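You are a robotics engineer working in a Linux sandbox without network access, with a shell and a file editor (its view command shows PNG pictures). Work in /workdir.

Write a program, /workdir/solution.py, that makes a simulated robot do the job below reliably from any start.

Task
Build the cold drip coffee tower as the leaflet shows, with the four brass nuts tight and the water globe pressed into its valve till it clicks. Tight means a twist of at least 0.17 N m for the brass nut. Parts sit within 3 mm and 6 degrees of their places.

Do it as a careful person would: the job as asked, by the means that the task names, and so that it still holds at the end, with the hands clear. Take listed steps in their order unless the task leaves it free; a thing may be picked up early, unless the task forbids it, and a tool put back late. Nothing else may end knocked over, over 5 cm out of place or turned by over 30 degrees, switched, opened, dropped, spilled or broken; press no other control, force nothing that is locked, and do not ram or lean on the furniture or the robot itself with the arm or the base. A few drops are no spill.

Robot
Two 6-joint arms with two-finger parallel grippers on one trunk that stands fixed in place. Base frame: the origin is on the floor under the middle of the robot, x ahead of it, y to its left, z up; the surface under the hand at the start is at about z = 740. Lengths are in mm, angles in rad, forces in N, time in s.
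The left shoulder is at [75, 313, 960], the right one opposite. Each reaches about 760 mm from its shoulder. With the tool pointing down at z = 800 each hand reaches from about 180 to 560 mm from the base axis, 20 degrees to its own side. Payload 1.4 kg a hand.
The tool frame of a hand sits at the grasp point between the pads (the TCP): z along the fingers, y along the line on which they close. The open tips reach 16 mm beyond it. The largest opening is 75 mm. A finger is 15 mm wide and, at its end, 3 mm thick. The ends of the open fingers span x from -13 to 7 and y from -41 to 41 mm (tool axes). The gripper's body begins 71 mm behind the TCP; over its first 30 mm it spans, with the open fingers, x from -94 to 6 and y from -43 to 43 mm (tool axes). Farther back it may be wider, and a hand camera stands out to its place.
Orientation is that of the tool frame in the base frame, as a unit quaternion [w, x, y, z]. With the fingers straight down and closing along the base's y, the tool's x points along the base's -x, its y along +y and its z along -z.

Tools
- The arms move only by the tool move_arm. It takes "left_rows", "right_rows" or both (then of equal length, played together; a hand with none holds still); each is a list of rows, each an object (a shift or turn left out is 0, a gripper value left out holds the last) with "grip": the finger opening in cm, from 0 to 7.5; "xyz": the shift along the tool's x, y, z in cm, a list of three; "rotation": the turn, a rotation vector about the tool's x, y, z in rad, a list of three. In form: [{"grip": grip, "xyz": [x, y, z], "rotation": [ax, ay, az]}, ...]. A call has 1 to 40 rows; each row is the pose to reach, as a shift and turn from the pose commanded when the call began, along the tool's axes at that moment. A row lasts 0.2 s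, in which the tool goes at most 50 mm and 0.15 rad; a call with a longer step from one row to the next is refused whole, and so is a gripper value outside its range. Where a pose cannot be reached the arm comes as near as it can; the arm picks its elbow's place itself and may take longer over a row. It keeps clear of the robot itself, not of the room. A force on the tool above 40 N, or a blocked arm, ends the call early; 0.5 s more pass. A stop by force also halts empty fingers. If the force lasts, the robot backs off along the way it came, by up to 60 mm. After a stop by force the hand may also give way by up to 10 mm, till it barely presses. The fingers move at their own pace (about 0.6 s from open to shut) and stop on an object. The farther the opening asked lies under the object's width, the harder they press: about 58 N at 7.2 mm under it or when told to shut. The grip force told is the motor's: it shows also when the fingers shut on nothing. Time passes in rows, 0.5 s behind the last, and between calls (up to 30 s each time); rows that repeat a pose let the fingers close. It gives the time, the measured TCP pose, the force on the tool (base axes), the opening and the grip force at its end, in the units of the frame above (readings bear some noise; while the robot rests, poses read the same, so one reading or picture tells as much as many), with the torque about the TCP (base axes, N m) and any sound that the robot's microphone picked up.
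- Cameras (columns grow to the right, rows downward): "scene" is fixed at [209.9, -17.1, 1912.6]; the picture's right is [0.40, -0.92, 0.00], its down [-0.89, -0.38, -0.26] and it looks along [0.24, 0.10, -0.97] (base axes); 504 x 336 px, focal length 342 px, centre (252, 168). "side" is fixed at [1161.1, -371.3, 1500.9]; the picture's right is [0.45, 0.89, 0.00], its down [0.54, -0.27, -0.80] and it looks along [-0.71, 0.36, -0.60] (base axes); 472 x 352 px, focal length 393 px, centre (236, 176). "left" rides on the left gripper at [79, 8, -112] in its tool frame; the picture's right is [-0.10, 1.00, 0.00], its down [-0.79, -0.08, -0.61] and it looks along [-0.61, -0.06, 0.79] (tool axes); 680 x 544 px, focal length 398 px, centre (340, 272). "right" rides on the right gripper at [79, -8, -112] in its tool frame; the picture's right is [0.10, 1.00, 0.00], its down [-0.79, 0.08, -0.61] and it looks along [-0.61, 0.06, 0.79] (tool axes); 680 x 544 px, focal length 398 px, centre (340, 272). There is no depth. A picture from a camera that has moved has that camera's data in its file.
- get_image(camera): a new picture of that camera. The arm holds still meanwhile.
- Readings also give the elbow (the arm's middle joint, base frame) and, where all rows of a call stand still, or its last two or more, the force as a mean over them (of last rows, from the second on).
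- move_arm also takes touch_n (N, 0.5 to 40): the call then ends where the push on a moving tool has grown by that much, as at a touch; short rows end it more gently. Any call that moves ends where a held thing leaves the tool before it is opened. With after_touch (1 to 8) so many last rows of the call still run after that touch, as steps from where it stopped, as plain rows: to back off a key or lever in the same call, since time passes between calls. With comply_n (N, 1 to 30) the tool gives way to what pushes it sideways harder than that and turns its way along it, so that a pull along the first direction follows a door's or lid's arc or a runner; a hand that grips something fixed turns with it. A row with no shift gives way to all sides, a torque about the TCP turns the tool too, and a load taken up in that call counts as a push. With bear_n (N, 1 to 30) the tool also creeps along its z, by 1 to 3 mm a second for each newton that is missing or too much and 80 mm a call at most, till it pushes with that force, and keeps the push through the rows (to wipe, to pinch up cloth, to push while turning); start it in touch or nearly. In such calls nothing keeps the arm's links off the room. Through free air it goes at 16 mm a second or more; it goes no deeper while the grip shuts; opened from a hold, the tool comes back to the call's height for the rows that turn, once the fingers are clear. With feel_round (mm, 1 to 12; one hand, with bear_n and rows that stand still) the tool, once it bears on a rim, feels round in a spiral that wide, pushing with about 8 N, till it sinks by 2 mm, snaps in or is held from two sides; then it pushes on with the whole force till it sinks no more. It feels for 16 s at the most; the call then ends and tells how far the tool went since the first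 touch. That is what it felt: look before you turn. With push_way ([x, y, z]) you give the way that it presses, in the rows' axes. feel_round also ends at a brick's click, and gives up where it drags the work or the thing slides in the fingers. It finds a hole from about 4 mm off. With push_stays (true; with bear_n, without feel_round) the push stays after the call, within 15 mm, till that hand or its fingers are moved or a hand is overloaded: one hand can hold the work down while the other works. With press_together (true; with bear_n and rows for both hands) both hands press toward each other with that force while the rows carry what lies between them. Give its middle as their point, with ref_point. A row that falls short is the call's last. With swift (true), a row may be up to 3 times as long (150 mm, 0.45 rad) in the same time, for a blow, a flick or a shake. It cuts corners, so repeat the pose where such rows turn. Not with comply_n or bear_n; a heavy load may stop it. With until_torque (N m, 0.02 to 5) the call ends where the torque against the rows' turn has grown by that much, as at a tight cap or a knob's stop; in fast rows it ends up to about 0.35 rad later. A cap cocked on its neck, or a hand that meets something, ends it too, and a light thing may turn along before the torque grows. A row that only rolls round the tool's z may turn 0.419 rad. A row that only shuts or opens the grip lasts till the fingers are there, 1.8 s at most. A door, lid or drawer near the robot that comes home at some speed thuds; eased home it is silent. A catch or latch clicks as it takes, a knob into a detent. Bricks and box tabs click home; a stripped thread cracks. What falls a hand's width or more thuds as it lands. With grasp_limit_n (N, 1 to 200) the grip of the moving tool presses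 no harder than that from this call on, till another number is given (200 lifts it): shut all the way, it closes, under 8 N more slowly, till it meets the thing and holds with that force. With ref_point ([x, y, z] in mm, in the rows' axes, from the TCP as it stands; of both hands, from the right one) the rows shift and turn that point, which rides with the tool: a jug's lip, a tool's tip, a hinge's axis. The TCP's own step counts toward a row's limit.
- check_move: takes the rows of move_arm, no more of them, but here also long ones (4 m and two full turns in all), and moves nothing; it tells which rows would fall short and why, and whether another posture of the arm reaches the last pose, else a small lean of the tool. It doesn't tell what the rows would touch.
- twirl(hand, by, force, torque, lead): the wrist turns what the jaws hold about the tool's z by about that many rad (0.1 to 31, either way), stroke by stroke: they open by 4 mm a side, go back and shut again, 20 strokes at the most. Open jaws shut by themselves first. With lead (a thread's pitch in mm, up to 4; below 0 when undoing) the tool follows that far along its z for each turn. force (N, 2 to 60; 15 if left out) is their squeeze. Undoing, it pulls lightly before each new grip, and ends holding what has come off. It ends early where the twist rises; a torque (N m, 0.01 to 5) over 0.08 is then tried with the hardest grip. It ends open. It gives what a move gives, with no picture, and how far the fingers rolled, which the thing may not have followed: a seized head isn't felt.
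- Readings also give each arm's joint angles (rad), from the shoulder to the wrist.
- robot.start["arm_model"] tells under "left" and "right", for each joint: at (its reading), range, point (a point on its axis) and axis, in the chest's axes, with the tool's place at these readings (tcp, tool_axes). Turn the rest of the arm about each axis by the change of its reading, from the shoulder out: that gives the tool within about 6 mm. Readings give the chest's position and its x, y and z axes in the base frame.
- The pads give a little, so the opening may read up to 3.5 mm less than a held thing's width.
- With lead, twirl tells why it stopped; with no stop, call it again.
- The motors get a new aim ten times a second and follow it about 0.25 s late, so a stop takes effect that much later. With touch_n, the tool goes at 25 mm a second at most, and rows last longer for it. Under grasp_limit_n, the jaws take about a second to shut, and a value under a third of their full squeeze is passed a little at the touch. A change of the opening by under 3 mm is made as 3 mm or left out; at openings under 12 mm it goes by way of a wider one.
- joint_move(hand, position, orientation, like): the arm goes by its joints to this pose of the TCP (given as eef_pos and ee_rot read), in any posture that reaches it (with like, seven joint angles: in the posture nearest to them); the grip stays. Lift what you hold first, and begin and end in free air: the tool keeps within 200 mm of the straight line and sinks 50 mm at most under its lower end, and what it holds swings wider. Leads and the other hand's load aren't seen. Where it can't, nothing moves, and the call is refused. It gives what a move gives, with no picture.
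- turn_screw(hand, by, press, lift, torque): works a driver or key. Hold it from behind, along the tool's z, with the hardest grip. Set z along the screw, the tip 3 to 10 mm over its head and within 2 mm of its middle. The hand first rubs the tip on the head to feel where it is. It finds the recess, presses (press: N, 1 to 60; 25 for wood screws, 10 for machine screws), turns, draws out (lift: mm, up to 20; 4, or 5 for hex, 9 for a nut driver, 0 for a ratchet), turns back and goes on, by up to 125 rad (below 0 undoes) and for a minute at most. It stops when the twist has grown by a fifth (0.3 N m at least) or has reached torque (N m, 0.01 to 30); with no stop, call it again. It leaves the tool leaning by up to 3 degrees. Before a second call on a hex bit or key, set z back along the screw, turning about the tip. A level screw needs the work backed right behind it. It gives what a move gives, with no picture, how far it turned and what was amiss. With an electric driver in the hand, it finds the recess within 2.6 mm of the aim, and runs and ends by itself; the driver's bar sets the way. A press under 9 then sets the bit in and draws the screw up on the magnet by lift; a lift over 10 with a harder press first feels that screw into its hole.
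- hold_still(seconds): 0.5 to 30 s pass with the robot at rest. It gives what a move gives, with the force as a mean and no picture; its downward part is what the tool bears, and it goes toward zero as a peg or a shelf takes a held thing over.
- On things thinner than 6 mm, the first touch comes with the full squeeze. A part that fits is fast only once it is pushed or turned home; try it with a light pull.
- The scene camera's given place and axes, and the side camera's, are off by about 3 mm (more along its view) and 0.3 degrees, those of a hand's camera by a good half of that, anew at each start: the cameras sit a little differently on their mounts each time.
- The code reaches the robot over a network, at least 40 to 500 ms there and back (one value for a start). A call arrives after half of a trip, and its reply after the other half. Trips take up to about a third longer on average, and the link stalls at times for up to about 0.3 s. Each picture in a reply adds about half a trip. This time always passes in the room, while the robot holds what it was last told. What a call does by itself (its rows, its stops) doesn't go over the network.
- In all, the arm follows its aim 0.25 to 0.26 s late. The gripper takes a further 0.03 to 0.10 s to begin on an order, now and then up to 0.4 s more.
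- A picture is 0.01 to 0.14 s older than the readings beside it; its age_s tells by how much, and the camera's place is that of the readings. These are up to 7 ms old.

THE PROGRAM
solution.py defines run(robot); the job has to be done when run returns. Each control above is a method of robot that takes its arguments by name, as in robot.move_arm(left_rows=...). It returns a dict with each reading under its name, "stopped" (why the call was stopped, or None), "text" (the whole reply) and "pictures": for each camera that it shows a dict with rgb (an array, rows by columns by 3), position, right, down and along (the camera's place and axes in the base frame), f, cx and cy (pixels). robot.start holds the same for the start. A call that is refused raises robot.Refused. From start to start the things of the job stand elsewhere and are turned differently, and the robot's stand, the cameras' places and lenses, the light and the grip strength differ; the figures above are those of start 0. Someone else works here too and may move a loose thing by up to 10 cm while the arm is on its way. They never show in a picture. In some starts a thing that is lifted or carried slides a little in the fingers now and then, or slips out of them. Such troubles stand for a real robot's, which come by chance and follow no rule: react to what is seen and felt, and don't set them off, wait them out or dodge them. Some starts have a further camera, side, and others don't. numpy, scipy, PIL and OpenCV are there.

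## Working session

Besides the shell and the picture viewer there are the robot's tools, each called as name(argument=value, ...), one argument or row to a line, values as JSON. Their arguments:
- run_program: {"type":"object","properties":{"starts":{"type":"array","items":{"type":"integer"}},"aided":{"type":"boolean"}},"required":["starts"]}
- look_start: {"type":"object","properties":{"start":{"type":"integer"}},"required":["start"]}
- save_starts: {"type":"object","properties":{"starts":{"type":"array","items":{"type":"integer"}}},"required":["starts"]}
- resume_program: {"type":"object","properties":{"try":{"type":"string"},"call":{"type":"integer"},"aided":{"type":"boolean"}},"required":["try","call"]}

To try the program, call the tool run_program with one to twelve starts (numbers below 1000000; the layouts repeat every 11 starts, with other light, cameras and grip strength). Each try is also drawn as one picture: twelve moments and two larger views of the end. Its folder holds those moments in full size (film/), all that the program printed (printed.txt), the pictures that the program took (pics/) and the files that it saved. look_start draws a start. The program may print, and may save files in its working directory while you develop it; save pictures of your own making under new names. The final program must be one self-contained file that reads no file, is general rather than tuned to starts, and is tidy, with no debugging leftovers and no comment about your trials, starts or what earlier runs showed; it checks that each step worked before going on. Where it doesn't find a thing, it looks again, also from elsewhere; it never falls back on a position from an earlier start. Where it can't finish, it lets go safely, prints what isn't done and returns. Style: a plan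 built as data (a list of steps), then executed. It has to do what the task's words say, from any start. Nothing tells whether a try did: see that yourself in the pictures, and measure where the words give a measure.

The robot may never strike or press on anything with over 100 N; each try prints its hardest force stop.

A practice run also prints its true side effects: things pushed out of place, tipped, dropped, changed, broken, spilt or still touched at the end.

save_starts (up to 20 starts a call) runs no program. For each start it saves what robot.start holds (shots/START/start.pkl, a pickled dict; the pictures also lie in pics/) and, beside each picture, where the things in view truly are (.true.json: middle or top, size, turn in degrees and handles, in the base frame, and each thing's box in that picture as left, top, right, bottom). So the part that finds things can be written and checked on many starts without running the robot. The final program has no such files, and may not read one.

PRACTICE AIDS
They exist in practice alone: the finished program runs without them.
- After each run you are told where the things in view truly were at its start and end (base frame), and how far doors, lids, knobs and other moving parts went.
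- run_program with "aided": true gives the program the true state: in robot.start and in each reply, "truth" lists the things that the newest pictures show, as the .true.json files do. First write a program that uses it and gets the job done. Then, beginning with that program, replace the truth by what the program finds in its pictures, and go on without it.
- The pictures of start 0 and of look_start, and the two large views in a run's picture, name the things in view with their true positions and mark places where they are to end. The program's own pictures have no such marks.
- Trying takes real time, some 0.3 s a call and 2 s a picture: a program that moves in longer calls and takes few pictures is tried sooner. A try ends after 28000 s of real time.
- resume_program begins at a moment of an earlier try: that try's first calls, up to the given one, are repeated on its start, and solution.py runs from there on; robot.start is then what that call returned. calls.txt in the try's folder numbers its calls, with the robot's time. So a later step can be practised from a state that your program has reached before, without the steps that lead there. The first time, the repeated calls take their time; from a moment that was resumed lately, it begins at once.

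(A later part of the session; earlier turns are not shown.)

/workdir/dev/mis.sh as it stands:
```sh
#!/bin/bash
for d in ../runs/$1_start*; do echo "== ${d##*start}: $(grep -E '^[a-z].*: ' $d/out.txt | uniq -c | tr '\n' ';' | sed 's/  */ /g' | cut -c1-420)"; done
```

run_program(
  starts=[48,49,50,51,52,53,54,55,56,57,58,59],
)

```text
start 48: the program ran to its end; ended at 2313 s after 959 calls; force stops 0; side effects: none; picture: runs/029_start48/film.png
truly, at the start (base frame, mm): stone tower base middle [522.0, 19.0, 754.0], turned -106.0 degrees; amber carafe middle [388.0, -139.0, 785.0], turned -95.0 degrees; dark pillar middle [397.0, 405.0, 825.0], turned -96.0 degrees; pale pillar middle [447.0, 400.0, 825.0], turned -96.0 degrees; dark pillar middle [392.0, 355.0, 825.0], turned -96.0 degrees; pale pillar middle [442.0, 350.0, 825.0], turned -96.0 degrees; dark pillar middle [387.0, 305.0, 825.0], turned -96.0 degrees; pale pillar middle [437.0, 300.0, 825.0], turned -96.0 degrees; dark pillar middle [382.0, 255.0, 825.0], turned -96.0 degrees; pale pillar middle [432.0, 251.0, 825.0], turned -96.0 degrees; tower shelf middle [598.0, 202.0, 746.0], turned 0.0 degrees; tower shelf middle [589.0, 396.0, 746.0], turned -2.0 degrees; glass grounds cup middle [545.0, -156.0, 796.0], turned -91.0 degrees; white filter disc middle [393.0, -250.0, 778.0], turned -81.0 degrees; brass drip valve middle [544.0, -238.0, 777.0], turned -91.0 degrees; globe lid middle [407.0, -337.0, 756.0], turned -69.0 degrees
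truly, at the end (base frame, mm): stone tower base middle [420.0, 14.0, 754.0], turned -52.0 degrees; amber carafe middle [420.0, 13.0, 808.0], turned -88.0 degrees; dark pillar middle [341.0, 41.0, 829.0], turned -144.0 degrees; pale pillar middle [341.0, 41.0, 961.0], turned -146.0 degrees; dark pillar middle [412.0, 96.0, 829.0], turned -144.0 degrees; pale pillar middle [428.0, -69.0, 961.0], turned -146.0 degrees; dark pillar middle [428.0, -69.0, 829.0], turned -144.0 degrees; pale pillar middle [412.0, 96.0, 961.0], turned -146.0 degrees; dark pillar middle [498.0, -14.0, 829.0], turned -144.0 degrees; pale pillar middle [498.0, -14.0, 961.0], turned -146.0 degrees; tower shelf middle [420.0, 14.0, 889.0], turned -52.0 degrees; tower shelf middle [420.0, 14.0, 1011.0], turned -52.0 degrees; glass grounds cup middle [420.0, 14.0, 911.0], turned -67.0 degrees; white filter disc middle [420.0, 14.0, 936.0], turned -42.0 degrees; brass drip valve middle [421.0, 12.0, 1014.0], turned -52.0 degrees; globe lid middle [420.0, 14.0, 1135.0], turned -16.0 degrees
calls 959 clock 2312.4 real 7674

start 49: the program ran to its end; ended at 2412 s after 943 calls; force stops 0; side effects: none; picture: runs/029_start49/film.png
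truly, at the start (base frame, mm): stone tower base middle [506.0, 78.0, 754.0], turned -107.0 degrees; amber carafe middle [513.0, -141.0, 785.0], turned -94.0 degrees; dark pillar middle [372.0, 389.0, 825.0], turned -97.0 degrees; pale pillar middle [422.0, 383.0, 825.0], turned -97.0 degrees; dark pillar middle [366.0, 339.0, 825.0], turned -97.0 degrees; pale pillar middle [416.0, 334.0, 825.0], turned -97.0 degrees; dark pillar middle [360.0, 290.0, 825.0], turned -97.0 degrees; pale pillar middle [410.0, 284.0, 825.0], turned -97.0 degrees; dark pillar middle [355.0, 240.0, 825.0], turned -97.0 degrees; pale pillar middle [404.0, 234.0, 825.0], turned -97.0 degrees; tower shelf middle [565.0, 262.0, 746.0], turned 3.0 degrees; tower shelf middle [600.0, 415.0, 746.0], turned -1.0 degrees; glass grounds cup middle [689.0, -29.0, 796.0], turned -90.0 degrees; white filter disc middle [396.0, -144.0, 778.0], turned -123.0 degrees; brass drip valve middle [689.0, -111.0, 777.0], turned -90.0 degrees; globe lid middle [504.0, -276.0, 756.0], turned -83.0 degrees
truly, at the end (base frame, mm): stone tower base middle [423.0, 2.0, 754.0], turned -57.0 degrees; amber carafe middle [422.0, 2.0, 808.0], turned -74.0 degrees; dark pillar middle [347.0, 37.0, 829.0], turned -149.0 degrees; pale pillar middle [347.0, 37.0, 961.0], turned -151.0 degrees; dark pillar middle [422.0, -81.0, 829.0], turned -149.0 degrees; pale pillar middle [422.0, -81.0, 961.0], turned -151.0 degrees; dark pillar middle [423.0, 86.0, 829.0], turned -149.0 degrees; pale pillar middle [423.0, 86.0, 961.0], turned -151.0 degrees; dark pillar middle [498.0, -33.0, 829.0], turned -149.0 degrees; pale pillar middle [498.0, -33.0, 961.0], turned -151.0 degrees; tower shelf middle [423.0, 2.0, 1011.0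], turned -57.0 degrees; tower shelf middle [423.0, 2.0, 889.0], turned -57.0 degrees; glass grounds cup middle [423.0, 2.0, 911.0], turned -88.0 degrees; brass drip valve middle [423.0, 0.0, 1014.0], turned -57.0 degrees; globe lid middle [422.0, 2.0, 1135.0], turned -37.0 degrees; brass nut middle [347.0, 37.0, 1025.0], turned -128.0 degrees
calls 943 clock 2411.9 real 7818

start 50: the program ran to its end; ended at 2210 s after 903 calls; force stops 0; side effects: none; picture: runs/029_start50/film.png
truly, at the start (base frame, mm): stone tower base middle [494.0, 19.0, 754.0], turned -83.0 degrees; amber carafe middle [404.0, -143.0, 785.0], turned -79.0 degrees; dark pillar middle [331.0, 345.0, 825.0], turned -86.0 degrees; pale pillar middle [380.0, 348.0, 825.0], turned -86.0 degrees; dark pillar middle [334.0, 295.0, 825.0], turned -86.0 degrees; pale pillar middle [384.0, 298.0, 825.0], turned -86.0 degrees; dark pillar middle [338.0, 245.0, 825.0], turned -86.0 degrees; pale pillar middle [388.0, 249.0, 825.0], turned -86.0 degrees; dark pillar middle [342.0, 195.0, 825.0], turned -86.0 degrees; pale pillar middle [392.0, 199.0, 825.0], turned -86.0 degrees; tower shelf middle [562.0, 205.0, 746.0], turned 6.0 degrees; tower shelf middle [522.0, 362.0, 746.0], turned -5.0 degrees; glass grounds cup middle [600.0, -169.0, 796.0], turned -60.0 degrees; white filter disc middle [480.0, -245.0, 778.0], turned -89.0 degrees; brass drip valve middle [640.0, -240.0, 777.0], turned -60.0 degrees; globe lid middle [488.0, -374.0, 756.0], turned -122.0 degrees
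truly, at the end (base frame, mm): stone tower base middle [440.0, 3.0, 754.0], turned -44.0 degrees; amber carafe middle [440.0, 2.0, 808.0], turned -90.0 degrees; dark pillar middle [359.0, 19.0, 829.0], turned -136.0 degrees; pale pillar middle [359.0, 19.0, 961.0], turned -138.0 degrees; dark pillar middle [459.0, -79.0, 829.0], turned -136.0 degrees; pale pillar middle [459.0, -79.0, 961.0], turned -138.0 degrees; dark pillar middle [422.0, 84.0, 829.0], turned -136.0 degrees; pale pillar middle [422.0, 84.0, 961.0], turned -138.0 degrees; dark pillar middle [522.0, -14.0, 829.0], turned -136.0 degrees; pale pillar middle [522.0, -14.0, 961.0], turned -138.0 degrees; tower shelf middle [440.0, 3.0, 1011.0], turned -44.0 degrees; tower shelf middle [441.0, 3.0, 889.0], turned -44.0 degrees; glass grounds cup middle [440.0, 3.0, 911.0], turned -29.0 degrees; white filter disc middle [440.0, 3.0, 936.0], turned -70.0 degrees; brass drip valve middle [442.0, 1.0, 1014.0], turned -45.0 degrees; globe lid middle [441.0, 3.0, 1135.0], turned -77.0 degrees
calls 903 clock 2210.2 real 7990

start 51: the program ran to its end; ended at 2417 s after 1031 calls; force stops 0; side effects: none; picture: runs/029_start51/film.png
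truly, at the start (base frame, mm): stone tower base middle [505.0, 37.0, 754.0], turned -79.0 degrees; amber carafe middle [449.0, -140.0, 785.0], turned -93.0 degrees; dark pillar middle [345.0, 347.0, 825.0], turned -89.0 degrees; pale pillar middle [395.0, 348.0, 825.0], turned -89.0 degrees; dark pillar middle [346.0, 297.0, 825.0], turned -89.0 degrees; pale pillar middle [396.0, 298.0, 825.0], turned -89.0 degrees; dark pillar middle [347.0, 247.0, 825.0], turned -89.0 degrees; pale pillar middle [397.0, 248.0, 825.0], turned -89.0 degrees; dark pillar middle [348.0, 197.0, 825.0], turned -89.0 degrees; pale pillar middle [398.0, 198.0, 825.0], turned -89.0 degrees; tower shelf middle [573.0, 222.0, 746.0], turned -5.0 degrees; tower shelf middle [564.0, 381.0, 746.0], turned -3.0 degrees; glass grounds cup middle [651.0, -120.0, 796.0], turned -98.0 degrees; white filter disc middle [525.0, -236.0, 778.0], turned -129.0 degrees; brass drip valve middle [640.0, -201.0, 777.0], turned -98.0 degrees; globe lid middle [462.0, -371.0, 756.0], turned -66.0 degrees
truly, at the end (base frame, mm): stone tower base middle [433.0, 2.0, 754.0], turned -61.0 degrees; amber carafe middle [433.0, 1.0, 808.0], turned -78.0 degrees; dark pillar middle [428.0, -82.0, 829.0], turned -153.0 degrees; pale pillar middle [428.0, -82.0, 961.0], turned -155.0 degrees; dark pillar middle [360.0, 41.0, 829.0], turned -153.0 degrees; pale pillar middle [360.0, 41.0, 961.0], turned -155.0 degrees; dark pillar middle [438.0, 85.0, 829.0], turned -153.0 degrees; pale pillar middle [438.0, 85.0, 961.0], turned -155.0 degrees; dark pillar middle [506.0, -38.0, 829.0], turned -153.0 degrees; pale pillar middle [506.0, -38.0, 961.0], turned -155.0 degrees; tower shelf middle [433.0, 1.0, 1011.0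], turned -61.0 degrees; tower shelf middle [433.0, 1.0, 889.0], turned -61.0 degrees; glass grounds cup middle [433.0, 2.0, 911.0], turned -76.0 degrees; white filter disc middle [432.0, 1.0, 936.0], turned -100.0 degrees; brass drip valve middle [434.0, 0.0, 1014.0], turned -60.0 degrees; globe lid middle [433.0, 2.0, 1135.0], turned -10.0 degrees
calls 1031 clock 2417.3 real 8279

start 52: the program ran to its end; ended at 2501 s after 997 calls; force stops 0; side effects: none; picture: runs/029_start52/film.png
truly, at the start (base frame, mm): stone tower base middle [676.0, 12.0, 754.0], turned -65.0 degrees; amber carafe middle [520.0, -128.0, 785.0], turned -85.0 degrees; dark pillar middle [433.0, 353.0, 825.0], turned -79.0 degrees; pale pillar middle [482.0, 363.0, 825.0], turned -79.0 degrees; dark pillar middle [443.0, 304.0, 825.0], turned -79.0 degrees; pale pillar middle [492.0, 313.0, 825.0], turned -79.0 degrees; dark pillar middle [452.0, 255.0, 825.0], turned -79.0 degrees; pale pillar middle [501.0, 264.0, 825.0], turned -79.0 degrees; dark pillar middle [462.0, 206.0, 825.0], turned -79.0 degrees; pale pillar middle [511.0, 215.0, 825.0], turned -79.0 degrees; tower shelf middle [637.0, 224.0, 746.0], turned -2.0 degrees; tower shelf middle [689.0, 403.0, 746.0], turned -1.0 degrees; glass grounds cup middle [730.0, -162.0, 796.0], turned -63.0 degrees; white filter disc middle [446.0, -232.0, 778.0], turned -116.0 degrees; brass drip valve middle [768.0, -235.0, 777.0], turned -63.0 degrees; globe lid middle [473.0, -327.0, 756.0], turned -84.0 degrees
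truly, at the end (base frame, mm): stone tower base middle [449.0, 21.0, 754.0], turned -77.0 degrees; amber carafe middle [449.0, 21.0, 808.0], turned -59.0 degrees; dark pillar middle [390.0, 79.0, 829.0], turned -169.0 degrees; pale pillar middle [421.0, -58.0, 961.0], turned -171.0 degrees; dark pillar middle [421.0, -58.0, 829.0], turned -169.0 degrees; pale pillar middle [390.0, 79.0, 961.0], turned -171.0 degrees; dark pillar middle [478.0, 99.0, 829.0], turned -79.0 degrees; pale pillar middle [509.0, -38.0, 961.0], turned -171.0 degrees; dark pillar middle [509.0, -38.0, 829.0], turned -169.0 degrees; pale pillar middle [478.0, 99.0, 961.0], turned -81.0 degrees; tower shelf middle [449.0, 20.0, 1011.0], turned -77.0 degrees; tower shelf middle [449.0, 20.0, 889.0], turned -77.0 degrees; glass grounds cup middle [449.0, 20.0, 911.0], turned -34.0 degrees; white filter disc middle [448.0, 20.0, 936.0], turned -82.0 degrees; brass drip valve middle [450.0, 19.0, 1014.0], turned -77.0 degrees; globe lid middle [450.0, 21.0, 1135.0], turned -42.0 degrees
calls 997 clock 2500.4 real 7898

start 53: the program ran to its end; ended at 2314 s after 1042 calls; force stops 0; side effects: none; picture: runs/029_start53/film.png
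truly, at the start (base frame, mm): stone tower base middle [568.0, 28.0, 754.0], turned -109.0 degrees; amber carafe middle [519.0, -220.0, 785.0], turned -60.0 degrees; dark pillar middle [343.0, 332.0, 825.0], turned -72.0 degrees; pale pillar middle [390.0, 347.0, 825.0], turned -72.0 degrees; dark pillar middle [358.0, 284.0, 825.0], turned -72.0 degrees; pale pillar middle [405.0, 299.0, 825.0], turned -72.0 degrees; dark pillar middle [373.0, 236.0, 825.0], turned -72.0 degrees; pale pillar middle [420.0, 251.0, 825.0], turned -72.0 degrees; dark pillar middle [388.0, 189.0, 825.0], turned -72.0 degrees; pale pillar middle [435.0, 204.0, 825.0], turned -72.0 degrees; tower shelf middle [577.0, 221.0, 746.0], turned 8.0 degrees; tower shelf middle [578.0, 408.0, 746.0], turned -11.0 degrees; glass grounds cup middle [663.0, -157.0, 796.0], turned -97.0 degrees; white filter disc middle [412.0, -224.0, 778.0], turned -121.0 degrees; brass drip valve middle [654.0, -238.0, 777.0], turned -97.0 degrees; globe lid middle [421.0, -345.0, 756.0], turned -97.0 degrees
truly, at the end (base frame, mm): stone tower base middle [422.0, -16.0, 754.0], turned -63.0 degrees; amber carafe middle [422.0, -16.0, 808.0], turned -32.0 degrees; dark pillar middle [350.0, 25.0, 829.0], turned -154.0 degrees; pale pillar middle [415.0, -99.0, 961.0], turned -156.0 degrees; dark pillar middle [415.0, -99.0, 829.0], turned -154.0 degrees; pale pillar middle [430.0, 67.0, 961.0], turned -156.0 degrees; dark pillar middle [430.0, 67.0, 829.0], turned -154.0 degrees; pale pillar middle [350.0, 25.0, 961.0], turned -156.0 degrees; dark pillar middle [494.0, -57.0, 829.0], turned -64.0 degrees; pale pillar middle [494.0, -57.0, 961.0], turned -66.0 degrees; tower shelf middle [422.0, -16.0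, 1011.0], turned -63.0 degrees; tower shelf middle [422.0, -16.0, 889.0], turned -62.0 degrees; glass grounds cup middle [422.0, -16.0, 911.0], turned -62.0 degrees; white filter disc middle [422.0, -17.0, 936.0], turned -93.0 degrees; brass drip valve middle [423.0, -18.0, 1014.0], turned -63.0 degrees; globe lid middle [422.0, -16.0, 1135.0], turned -53.0 degrees
calls 1042 clock 2314.4 real 7994

start 54: the program ran to its end; ended at 2356 s after 1036 calls; force stops 0; side effects: none; picture: runs/029_start54/film.png
truly, at the start (base frame, mm): stone tower base middle [570.0, 10.0, 754.0], turned -106.0 degrees; amber carafe middle [403.0, -146.0, 785.0], turned -81.0 degrees; dark pillar middle [393.0, 384.0, 825.0], turned -112.0 degrees; pale pillar middle [439.0, 365.0, 825.0], turned -112.0 degrees; dark pillar middle [374.0, 337.0, 825.0], turned -112.0 degrees; pale pillar middle [421.0, 319.0, 825.0], turned -112.0 degrees; dark pillar middle [355.0, 291.0, 825.0], turned -112.0 degrees; pale pillar middle [402.0, 272.0, 825.0], turned -112.0 degrees; dark pillar middle [337.0, 245.0, 825.0], turned -112.0 degrees; pale pillar middle [383.0, 226.0, 825.0], turned -112.0 degrees; tower shelf middle [626.0, 206.0, 746.0], turned 4.0 degrees; tower shelf middle [596.0, 390.0, 746.0], turned -10.0 degrees; glass grounds cup middle [603.0, -176.0, 796.0], turned -78.0 degrees; white filter disc middle [393.0, -252.0, 778.0], turned -90.0 degrees; brass drip valve middle [620.0, -256.0, 777.0], turned -78.0 degrees; globe lid middle [496.0, -246.0, 756.0], turned -78.0 degrees
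truly, at the end (base frame, mm): stone tower base middle [429.0, -6.0, 754.0], turned -41.0 degrees; amber carafe middle [428.0, -7.0, 808.0], turned -67.0 degrees; dark pillar middle [347.0, 6.0, 829.0], turned -133.0 degrees; pale pillar middle [347.0, 6.0, 961.0], turned -135.0 degrees; dark pillar middle [452.0, -86.0, 829.0], turned -133.0 degrees; pale pillar middle [452.0, -86.0, 961.0], turned -135.0 degrees; dark pillar middle [406.0, 74.0, 829.0], turned -133.0 degrees; pale pillar middle [406.0, 74.0, 961.0], turned -135.0 degrees; dark pillar middle [511.0, -19.0, 829.0], turned -133.0 degrees; pale pillar middle [511.0, -19.0, 961.0], turned -135.0 degrees; tower shelf middle [429.0, -6.0, 889.0], turned -41.0 degrees; tower shelf middle [429.0, -6.0, 1011.0], turned -41.0 degrees; glass grounds cup middle [429.0, -6.0, 911.0], turned -54.0 degrees; white filter disc middle [429.0, -6.0, 936.0], turned -73.0 degrees; brass drip valve middle [430.0, -8.0, 1014.0], turned -45.0 degrees; globe lid middle [429.0, -6.0, 1135.0], turned -44.0 degrees
calls 1036 clock 2356.0 real 8244

start 55: the program ran to its end; ended at 2485 s after 1002 calls; force stops 0; side effects: none; picture: runs/029_start55/film.png
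truly, at the start (base frame, mm): stone tower base middle [507.0, 21.0, 754.0], turned -82.0 degrees; amber carafe middle [440.0, -147.0, 785.0], turned -102.0 degrees; dark pillar middle [390.0, 399.0, 825.0], turned -94.0 degrees; pale pillar middle [440.0, 396.0, 825.0], turned -94.0 degrees; dark pillar middle [386.0, 349.0, 825.0], turned -94.0 degrees; pale pillar middle [436.0, 346.0, 825.0], turned -94.0 degrees; dark pillar middle [383.0, 300.0, 825.0], turned -94.0 degrees; pale pillar middle [433.0, 296.0, 825.0], turned -94.0 degrees; dark pillar middle [379.0, 250.0, 825.0], turned -94.0 degrees; pale pillar middle [429.0, 246.0, 825.0], turned -94.0 degrees; tower shelf middle [635.0, 226.0, 746.0], turned -2.0 degrees; tower shelf middle [584.0, 385.0, 746.0], turned -7.0 degrees; glass grounds cup middle [659.0, -15.0, 796.0], turned -68.0 degrees; white filter disc middle [544.0, -144.0, 778.0], turned -71.0 degrees; brass drip valve middle [691.0, -90.0, 777.0], turned -68.0 degrees; globe lid middle [520.0, -346.0, 756.0], turned -79.0 degrees
truly, at the end (base frame, mm): stone tower base middle [427.0, 10.0, 754.0], turned -43.0 degrees; amber carafe middle [426.0, 9.0, 808.0], turned -75.0 degrees; dark pillar middle [345.0, 24.0, 829.0], turned -135.0 degrees; pale pillar middle [345.0, 24.0, 961.0], turned -137.0 degrees; dark pillar middle [447.0, -71.0, 829.0], turned -135.0 degrees; pale pillar middle [447.0, -71.0, 961.0], turned -137.0 degrees; dark pillar middle [508.0, -5.0, 829.0], turned -135.0 degrees; pale pillar middle [508.0, -5.0, 961.0], turned -137.0 degrees; dark pillar middle [406.0, 90.0, 829.0], turned -135.0 degrees; pale pillar middle [406.0, 90.0, 961.0], turned -137.0 degrees; tower shelf middle [427.0, 10.0, 889.0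], turned -43.0 degrees; tower shelf middle [427.0, 10.0, 1011.0], turned -43.0 degrees; glass grounds cup middle [427.0, 10.0, 911.0], turned -43.0 degrees; brass drip valve middle [428.0, 8.0, 1014.0], turned -42.0 degrees; globe lid middle [427.0, 9.0, 1135.0], turned -46.0 degrees; brass nut middle [406.0, 90.0, 1025.0], turned -89.0 degrees
calls 1002 clock 2485.1 real 8795

start 56: the program ran to its end; ended at 1334 s after 609 calls; force stops 0; side effects: none; picture: runs/029_start56/film.png
truly, at the start (base frame, mm): stone tower base middle [494.0, 31.0, 754.0], turned -87.0 degrees; amber carafe middle [507.0, -214.0, 785.0], turned -91.0 degrees; dark pillar middle [373.0, 373.0, 825.0], turned -91.0 degrees; pale pillar middle [423.0, 373.0, 825.0], turned -91.0 degrees; dark pillar middle [372.0, 323.0, 825.0], turned -91.0 degrees; pale pillar middle [422.0, 323.0, 825.0], turned -91.0 degrees; dark pillar middle [372.0, 273.0, 825.0], turned -91.0 degrees; pale pillar middle [422.0, 273.0, 825.0], turned -91.0 degrees; dark pillar middle [371.0, 223.0, 825.0], turned -91.0 degrees; pale pillar middle [421.0, 223.0, 825.0], turned -91.0 degrees; tower shelf middle [558.0, 213.0, 746.0], turned -5.0 degrees; tower shelf middle [567.0, 371.0, 746.0], turned -5.0 degrees; glass grounds cup middle [657.0, -65.0, 796.0], turned -77.0 degrees; white filter disc middle [420.0, -253.0, 778.0], turned -67.0 degrees; brass drip valve middle [675.0, -145.0, 777.0], turned -77.0 degrees; globe lid middle [382.0, -338.0, 756.0], turned -112.0 degrees
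truly, at the end (base frame, mm): stone tower base middle [494.0, 31.0, 754.0], turned -87.0 degrees; amber carafe middle [494.0, 31.0, 808.0], turned -56.0 degrees; dark pillar middle [445.0, 98.0, 829.0], turned -87.0 degrees; pale pillar middle [423.0, 372.0, 825.0], turned -91.0 degrees; dark pillar middle [535.0, 103.0, 829.0], turned -87.0 degrees; pale pillar middle [422.0, 322.0, 825.0], turned -91.0 degrees; dark pillar middle [452.0, -41.0, 829.0], turned -87.0 degrees; pale pillar middle [422.0, 272.0, 825.0], turned -91.0 degrees; dark pillar middle [542.0, -37.0, 829.0], turned -176.0 degrees; pale pillar middle [421.0, 222.0, 825.0], turned -91.0 degrees; tower shelf middle [558.0, 213.0, 746.0], turned -5.0 degrees; tower shelf middle [494.0, 30.0, 889.0], turned -87.0 degrees; glass grounds cup middle [689.0, 70.0, 767.0], turned -158.0 degrees; white filter disc middle [420.0, -253.0, 778.0], turned -67.0 degrees; brass drip valve middle [675.0, -145.0, 777.0], turned -77.0 degrees; globe lid middle [382.0, -338.0, 756.0], turned -112.0 degrees
calls 609 clock 1333.3 real 2872

start 57: the program ran to its end; ended at 1479 s after 675 calls; force stops 0; side effects: none; picture: runs/029_start57/film.png
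truly, at the start (base frame, mm): stone tower base middle [572.0, 33.0, 754.0], turned -72.0 degrees; amber carafe middle [452.0, -136.0, 785.0], turned -64.0 degrees; dark pillar middle [368.0, 349.0, 825.0], turned -96.0 degrees; pale pillar middle [418.0, 343.0, 825.0], turned -96.0 degrees; dark pillar middle [363.0, 299.0, 825.0], turned -96.0 degrees; pale pillar middle [412.0, 294.0, 825.0], turned -96.0 degrees; dark pillar middle [357.0, 250.0, 825.0], turned -96.0 degrees; pale pillar middle [407.0, 244.0, 825.0], turned -96.0 degrees; dark pillar middle [351.0, 200.0, 825.0], turned -96.0 degrees; pale pillar middle [401.0, 194.0, 825.0], turned -96.0 degrees; tower shelf middle [551.0, 217.0, 746.0], turned 3.0 degrees; tower shelf middle [578.0, 390.0, 746.0], turned 7.0 degrees; glass grounds cup middle [591.0, -188.0, 796.0], turned -82.0 degrees; white filter disc middle [450.0, -243.0, 778.0], turned -66.0 degrees; brass drip valve middle [602.0, -269.0, 777.0], turned -82.0 degrees; globe lid middle [485.0, -367.0, 756.0], turned -74.0 degrees
truly, at the end (base frame, mm): stone tower base middle [451.0, 8.0, 754.0], turned -59.0 degrees; amber carafe middle [451.0, 8.0, 808.0], turned -48.0 degrees; pale pillar middle [376.0, 45.0, 961.0], turned -150.0 degrees; dark pillar middle [454.0, 91.0, 829.0], turned -150.0 degrees; pale pillar middle [448.0, -76.0, 961.0], turned -151.0 degrees; pale pillar middle [454.0, 91.0, 961.0], turned -150.0 degrees; dark pillar middle [525.0, -30.0, 829.0], turned -151.0 degrees; pale pillar middle [525.0, -29.0, 961.0], turned -153.0 degrees; tower shelf middle [451.0, 8.0, 1011.0], turned -59.0 degrees; tower shelf middle [451.0, 8.0, 889.0], turned -59.0 degrees; glass grounds cup middle [451.0, 8.0, 911.0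], turned -44.0 degrees; brass drip valve middle [602.0, -269.0, 777.0], turned -82.0 degrees; globe lid middle [485.0, -367.0, 756.0], turned -74.0 degrees; brass nut middle [525.0, -29.0, 1025.0], turned -95.0 degrees; brass nut middle [359.0, -159.0, 748.0], turned -127.0 degrees; brass nut middle [368.0, -230.0, 748.0], turned -113.0 degrees
calls 675 clock 1479.1 real 4053

start 58: the program ran to its end; ended at 1351 s after 656 calls; force stops 0; side effects: none; picture: runs/029_start58/film.png
truly, at the start (base frame, mm): stone tower base middle [563.0, 30.0, 754.0], turned -116.0 degrees; amber carafe middle [432.0, -150.0, 785.0], turned -93.0 degrees; dark pillar middle [362.0, 344.0, 825.0], turned -80.0 degrees; pale pillar middle [411.0, 352.0, 825.0], turned -80.0 degrees; dark pillar middle [370.0, 294.0, 825.0], turned -80.0 degrees; pale pillar middle [420.0, 303.0, 825.0], turned -80.0 degrees; dark pillar middle [379.0, 245.0, 825.0], turned -80.0 degrees; pale pillar middle [428.0, 253.0, 825.0], turned -80.0 degrees; dark pillar middle [387.0, 196.0, 825.0], turned -80.0 degrees; pale pillar middle [436.0, 204.0, 825.0], turned -80.0 degrees; tower shelf middle [605.0, 223.0, 746.0], turned 1.0 degrees; tower shelf middle [625.0, 371.0, 746.0], turned 4.0 degrees; glass grounds cup middle [541.0, -195.0, 796.0], turned -84.0 degrees; white filter disc middle [445.0, -264.0, 778.0], turned -100.0 degrees; brass drip valve middle [549.0, -276.0, 777.0], turned -84.0 degrees; globe lid middle [445.0, -361.0, 756.0], turned -84.0 degrees
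truly, at the end (base frame, mm): stone tower base middle [435.0, -2.0, 754.0], turned -45.0 degrees; amber carafe middle [521.0, 91.0, 779.0], turned -40.0 degrees; dark pillar middle [452.0, -83.0, 829.0], turned -135.0 degrees; pale pillar middle [452.0, -83.0, 961.0], turned -135.0 degrees; dark pillar middle [353.0, 16.0, 829.0], turned -135.0 degrees; pale pillar middle [353.0, 16.0, 961.0], turned -135.0 degrees; dark pillar middle [417.0, 80.0, 829.0], turned -135.0 degrees; pale pillar middle [516.0, -19.0, 961.0], turned -139.0 degrees; dark pillar middle [516.0, -19.0, 829.0], turned -137.0 degrees; pale pillar middle [417.0, 79.0, 961.0], turned -135.0 degrees; tower shelf middle [435.0, -2.0, 1011.0], turned -45.0 degrees; tower shelf middle [435.0, -2.0, 889.0], turned -45.0 degrees; glass grounds cup middle [700.0, 160.0, 767.0], turned 149.0 degrees; white filter disc middle [672.0, 136.0, 756.0], turned 105.0 degrees; brass drip valve middle [549.0, -276.0, 777.0], turned -84.0 degrees; globe lid middle [445.0, -361.0, 756.0], turned -84.0 degrees
calls 656 clock 1350.8 real 3262

start 59: the program ran to its end; ended at 2225 s after 955 calls; force stops 0; side effects: none; picture: runs/029_start59/film.png
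truly, at the start (base frame, mm): stone tower base middle [522.0, 19.0, 754.0], turned -106.0 degrees; amber carafe middle [388.0, -139.0, 785.0], turned -95.0 degrees; dark pillar middle [397.0, 405.0, 825.0], turned -96.0 degrees; pale pillar middle [447.0, 400.0, 825.0], turned -96.0 degrees; dark pillar middle [392.0, 355.0, 825.0], turned -96.0 degrees; pale pillar middle [442.0, 350.0, 825.0], turned -96.0 degrees; dark pillar middle [387.0, 305.0, 825.0], turned -96.0 degrees; pale pillar middle [437.0, 300.0, 825.0], turned -96.0 degrees; dark pillar middle [382.0, 255.0, 825.0], turned -96.0 degrees; pale pillar middle [432.0, 251.0, 825.0], turned -96.0 degrees; tower shelf middle [598.0, 202.0, 746.0], turned 0.0 degrees; tower shelf middle [589.0, 396.0, 746.0], turned -2.0 degrees; glass grounds cup middle [545.0, -156.0, 796.0], turned -91.0 degrees; white filter disc middle [393.0, -250.0, 778.0], turned -81.0 degrees; brass drip valve middle [544.0, -238.0, 777.0], turned -91.0 degrees; globe lid middle [407.0, -337.0, 756.0], turned -69.0 degrees
truly, at the end (base frame, mm): stone tower base middle [421.0, 9.0, 754.0], turned -50.0 degrees; amber carafe middle [422.0, 9.0, 808.0], turned -86.0 degrees; dark pillar middle [342.0, 33.0, 829.0], turned -141.0 degrees; pale pillar middle [342.0, 33.0, 961.0], turned -143.0 degrees; dark pillar middle [433.0, -73.0, 829.0], turned -141.0 degrees; pale pillar middle [433.0, -73.0, 961.0], turned -143.0 degrees; dark pillar middle [501.0, -15.0, 829.0], turned -141.0 degrees; pale pillar middle [410.0, 92.0, 961.0], turned -143.0 degrees; dark pillar middle [410.0, 92.0, 829.0], turned -141.0 degrees; pale pillar middle [501.0, -15.0, 961.0], turned -143.0 degrees; tower shelf middle [421.0, 9.0, 889.0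], turned -50.0 degrees; tower shelf middle [421.0, 9.0, 1011.0], turned -50.0 degrees; glass grounds cup middle [421.0, 10.0, 911.0], turned -65.0 degrees; white filter disc middle [421.0, 10.0, 936.0], turned -40.0 degrees; brass drip valve middle [423.0, 8.0, 1014.0], turned -49.0 degrees; globe lid middle [421.0, 9.0, 1135.0], turned -13.0 degrees
calls 955 clock 2225.0 real 7520
```

```bash
cd /workdir/dev; export OMP_NUM_THREADS=1 OPENBLAS_NUM_THREADS=1; bash mis.sh 029 | cut -c1-220 | head -120
```

```text
== 48:  1 upper shelf: the shelf slipped from the fingers;
== 49: 
== 50:  1 carafe: the carafe is not where it should be;
== 51:  1 carafe: the carafe is not where it should be; 1 upper shelf: the shelf slipped from the fingers;
== 52:  1 base: the nut is not where it should be;
== 53: 
== 54:  1 base: the base is not where it should be;
== 55:  1 dark pillar 1: the base is not where it should be;
== 56:  1 calibration: the shelf is not where it should be; 1 calibration: the shelf is nowhere to be seen; 1 cup: the cup slipped from the fingers; 1 cup: OpenCV(4.12.0) /io/opencv/modules/imgproc/src/imgwarp.cpp:1703: 
== 57:  1 base: the base is not where it should be; 2 nut 1: the nut is not where it should be; 8 nut 1: a place is beyond the right arm;
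== 58:  1 nut 1: the nut does not go home; 1 nut 1: the nut is not where it should be; 8 nut 1: a place is beyond the right arm;
== 59:  1 carafe: the carafe is not where it should be;
```

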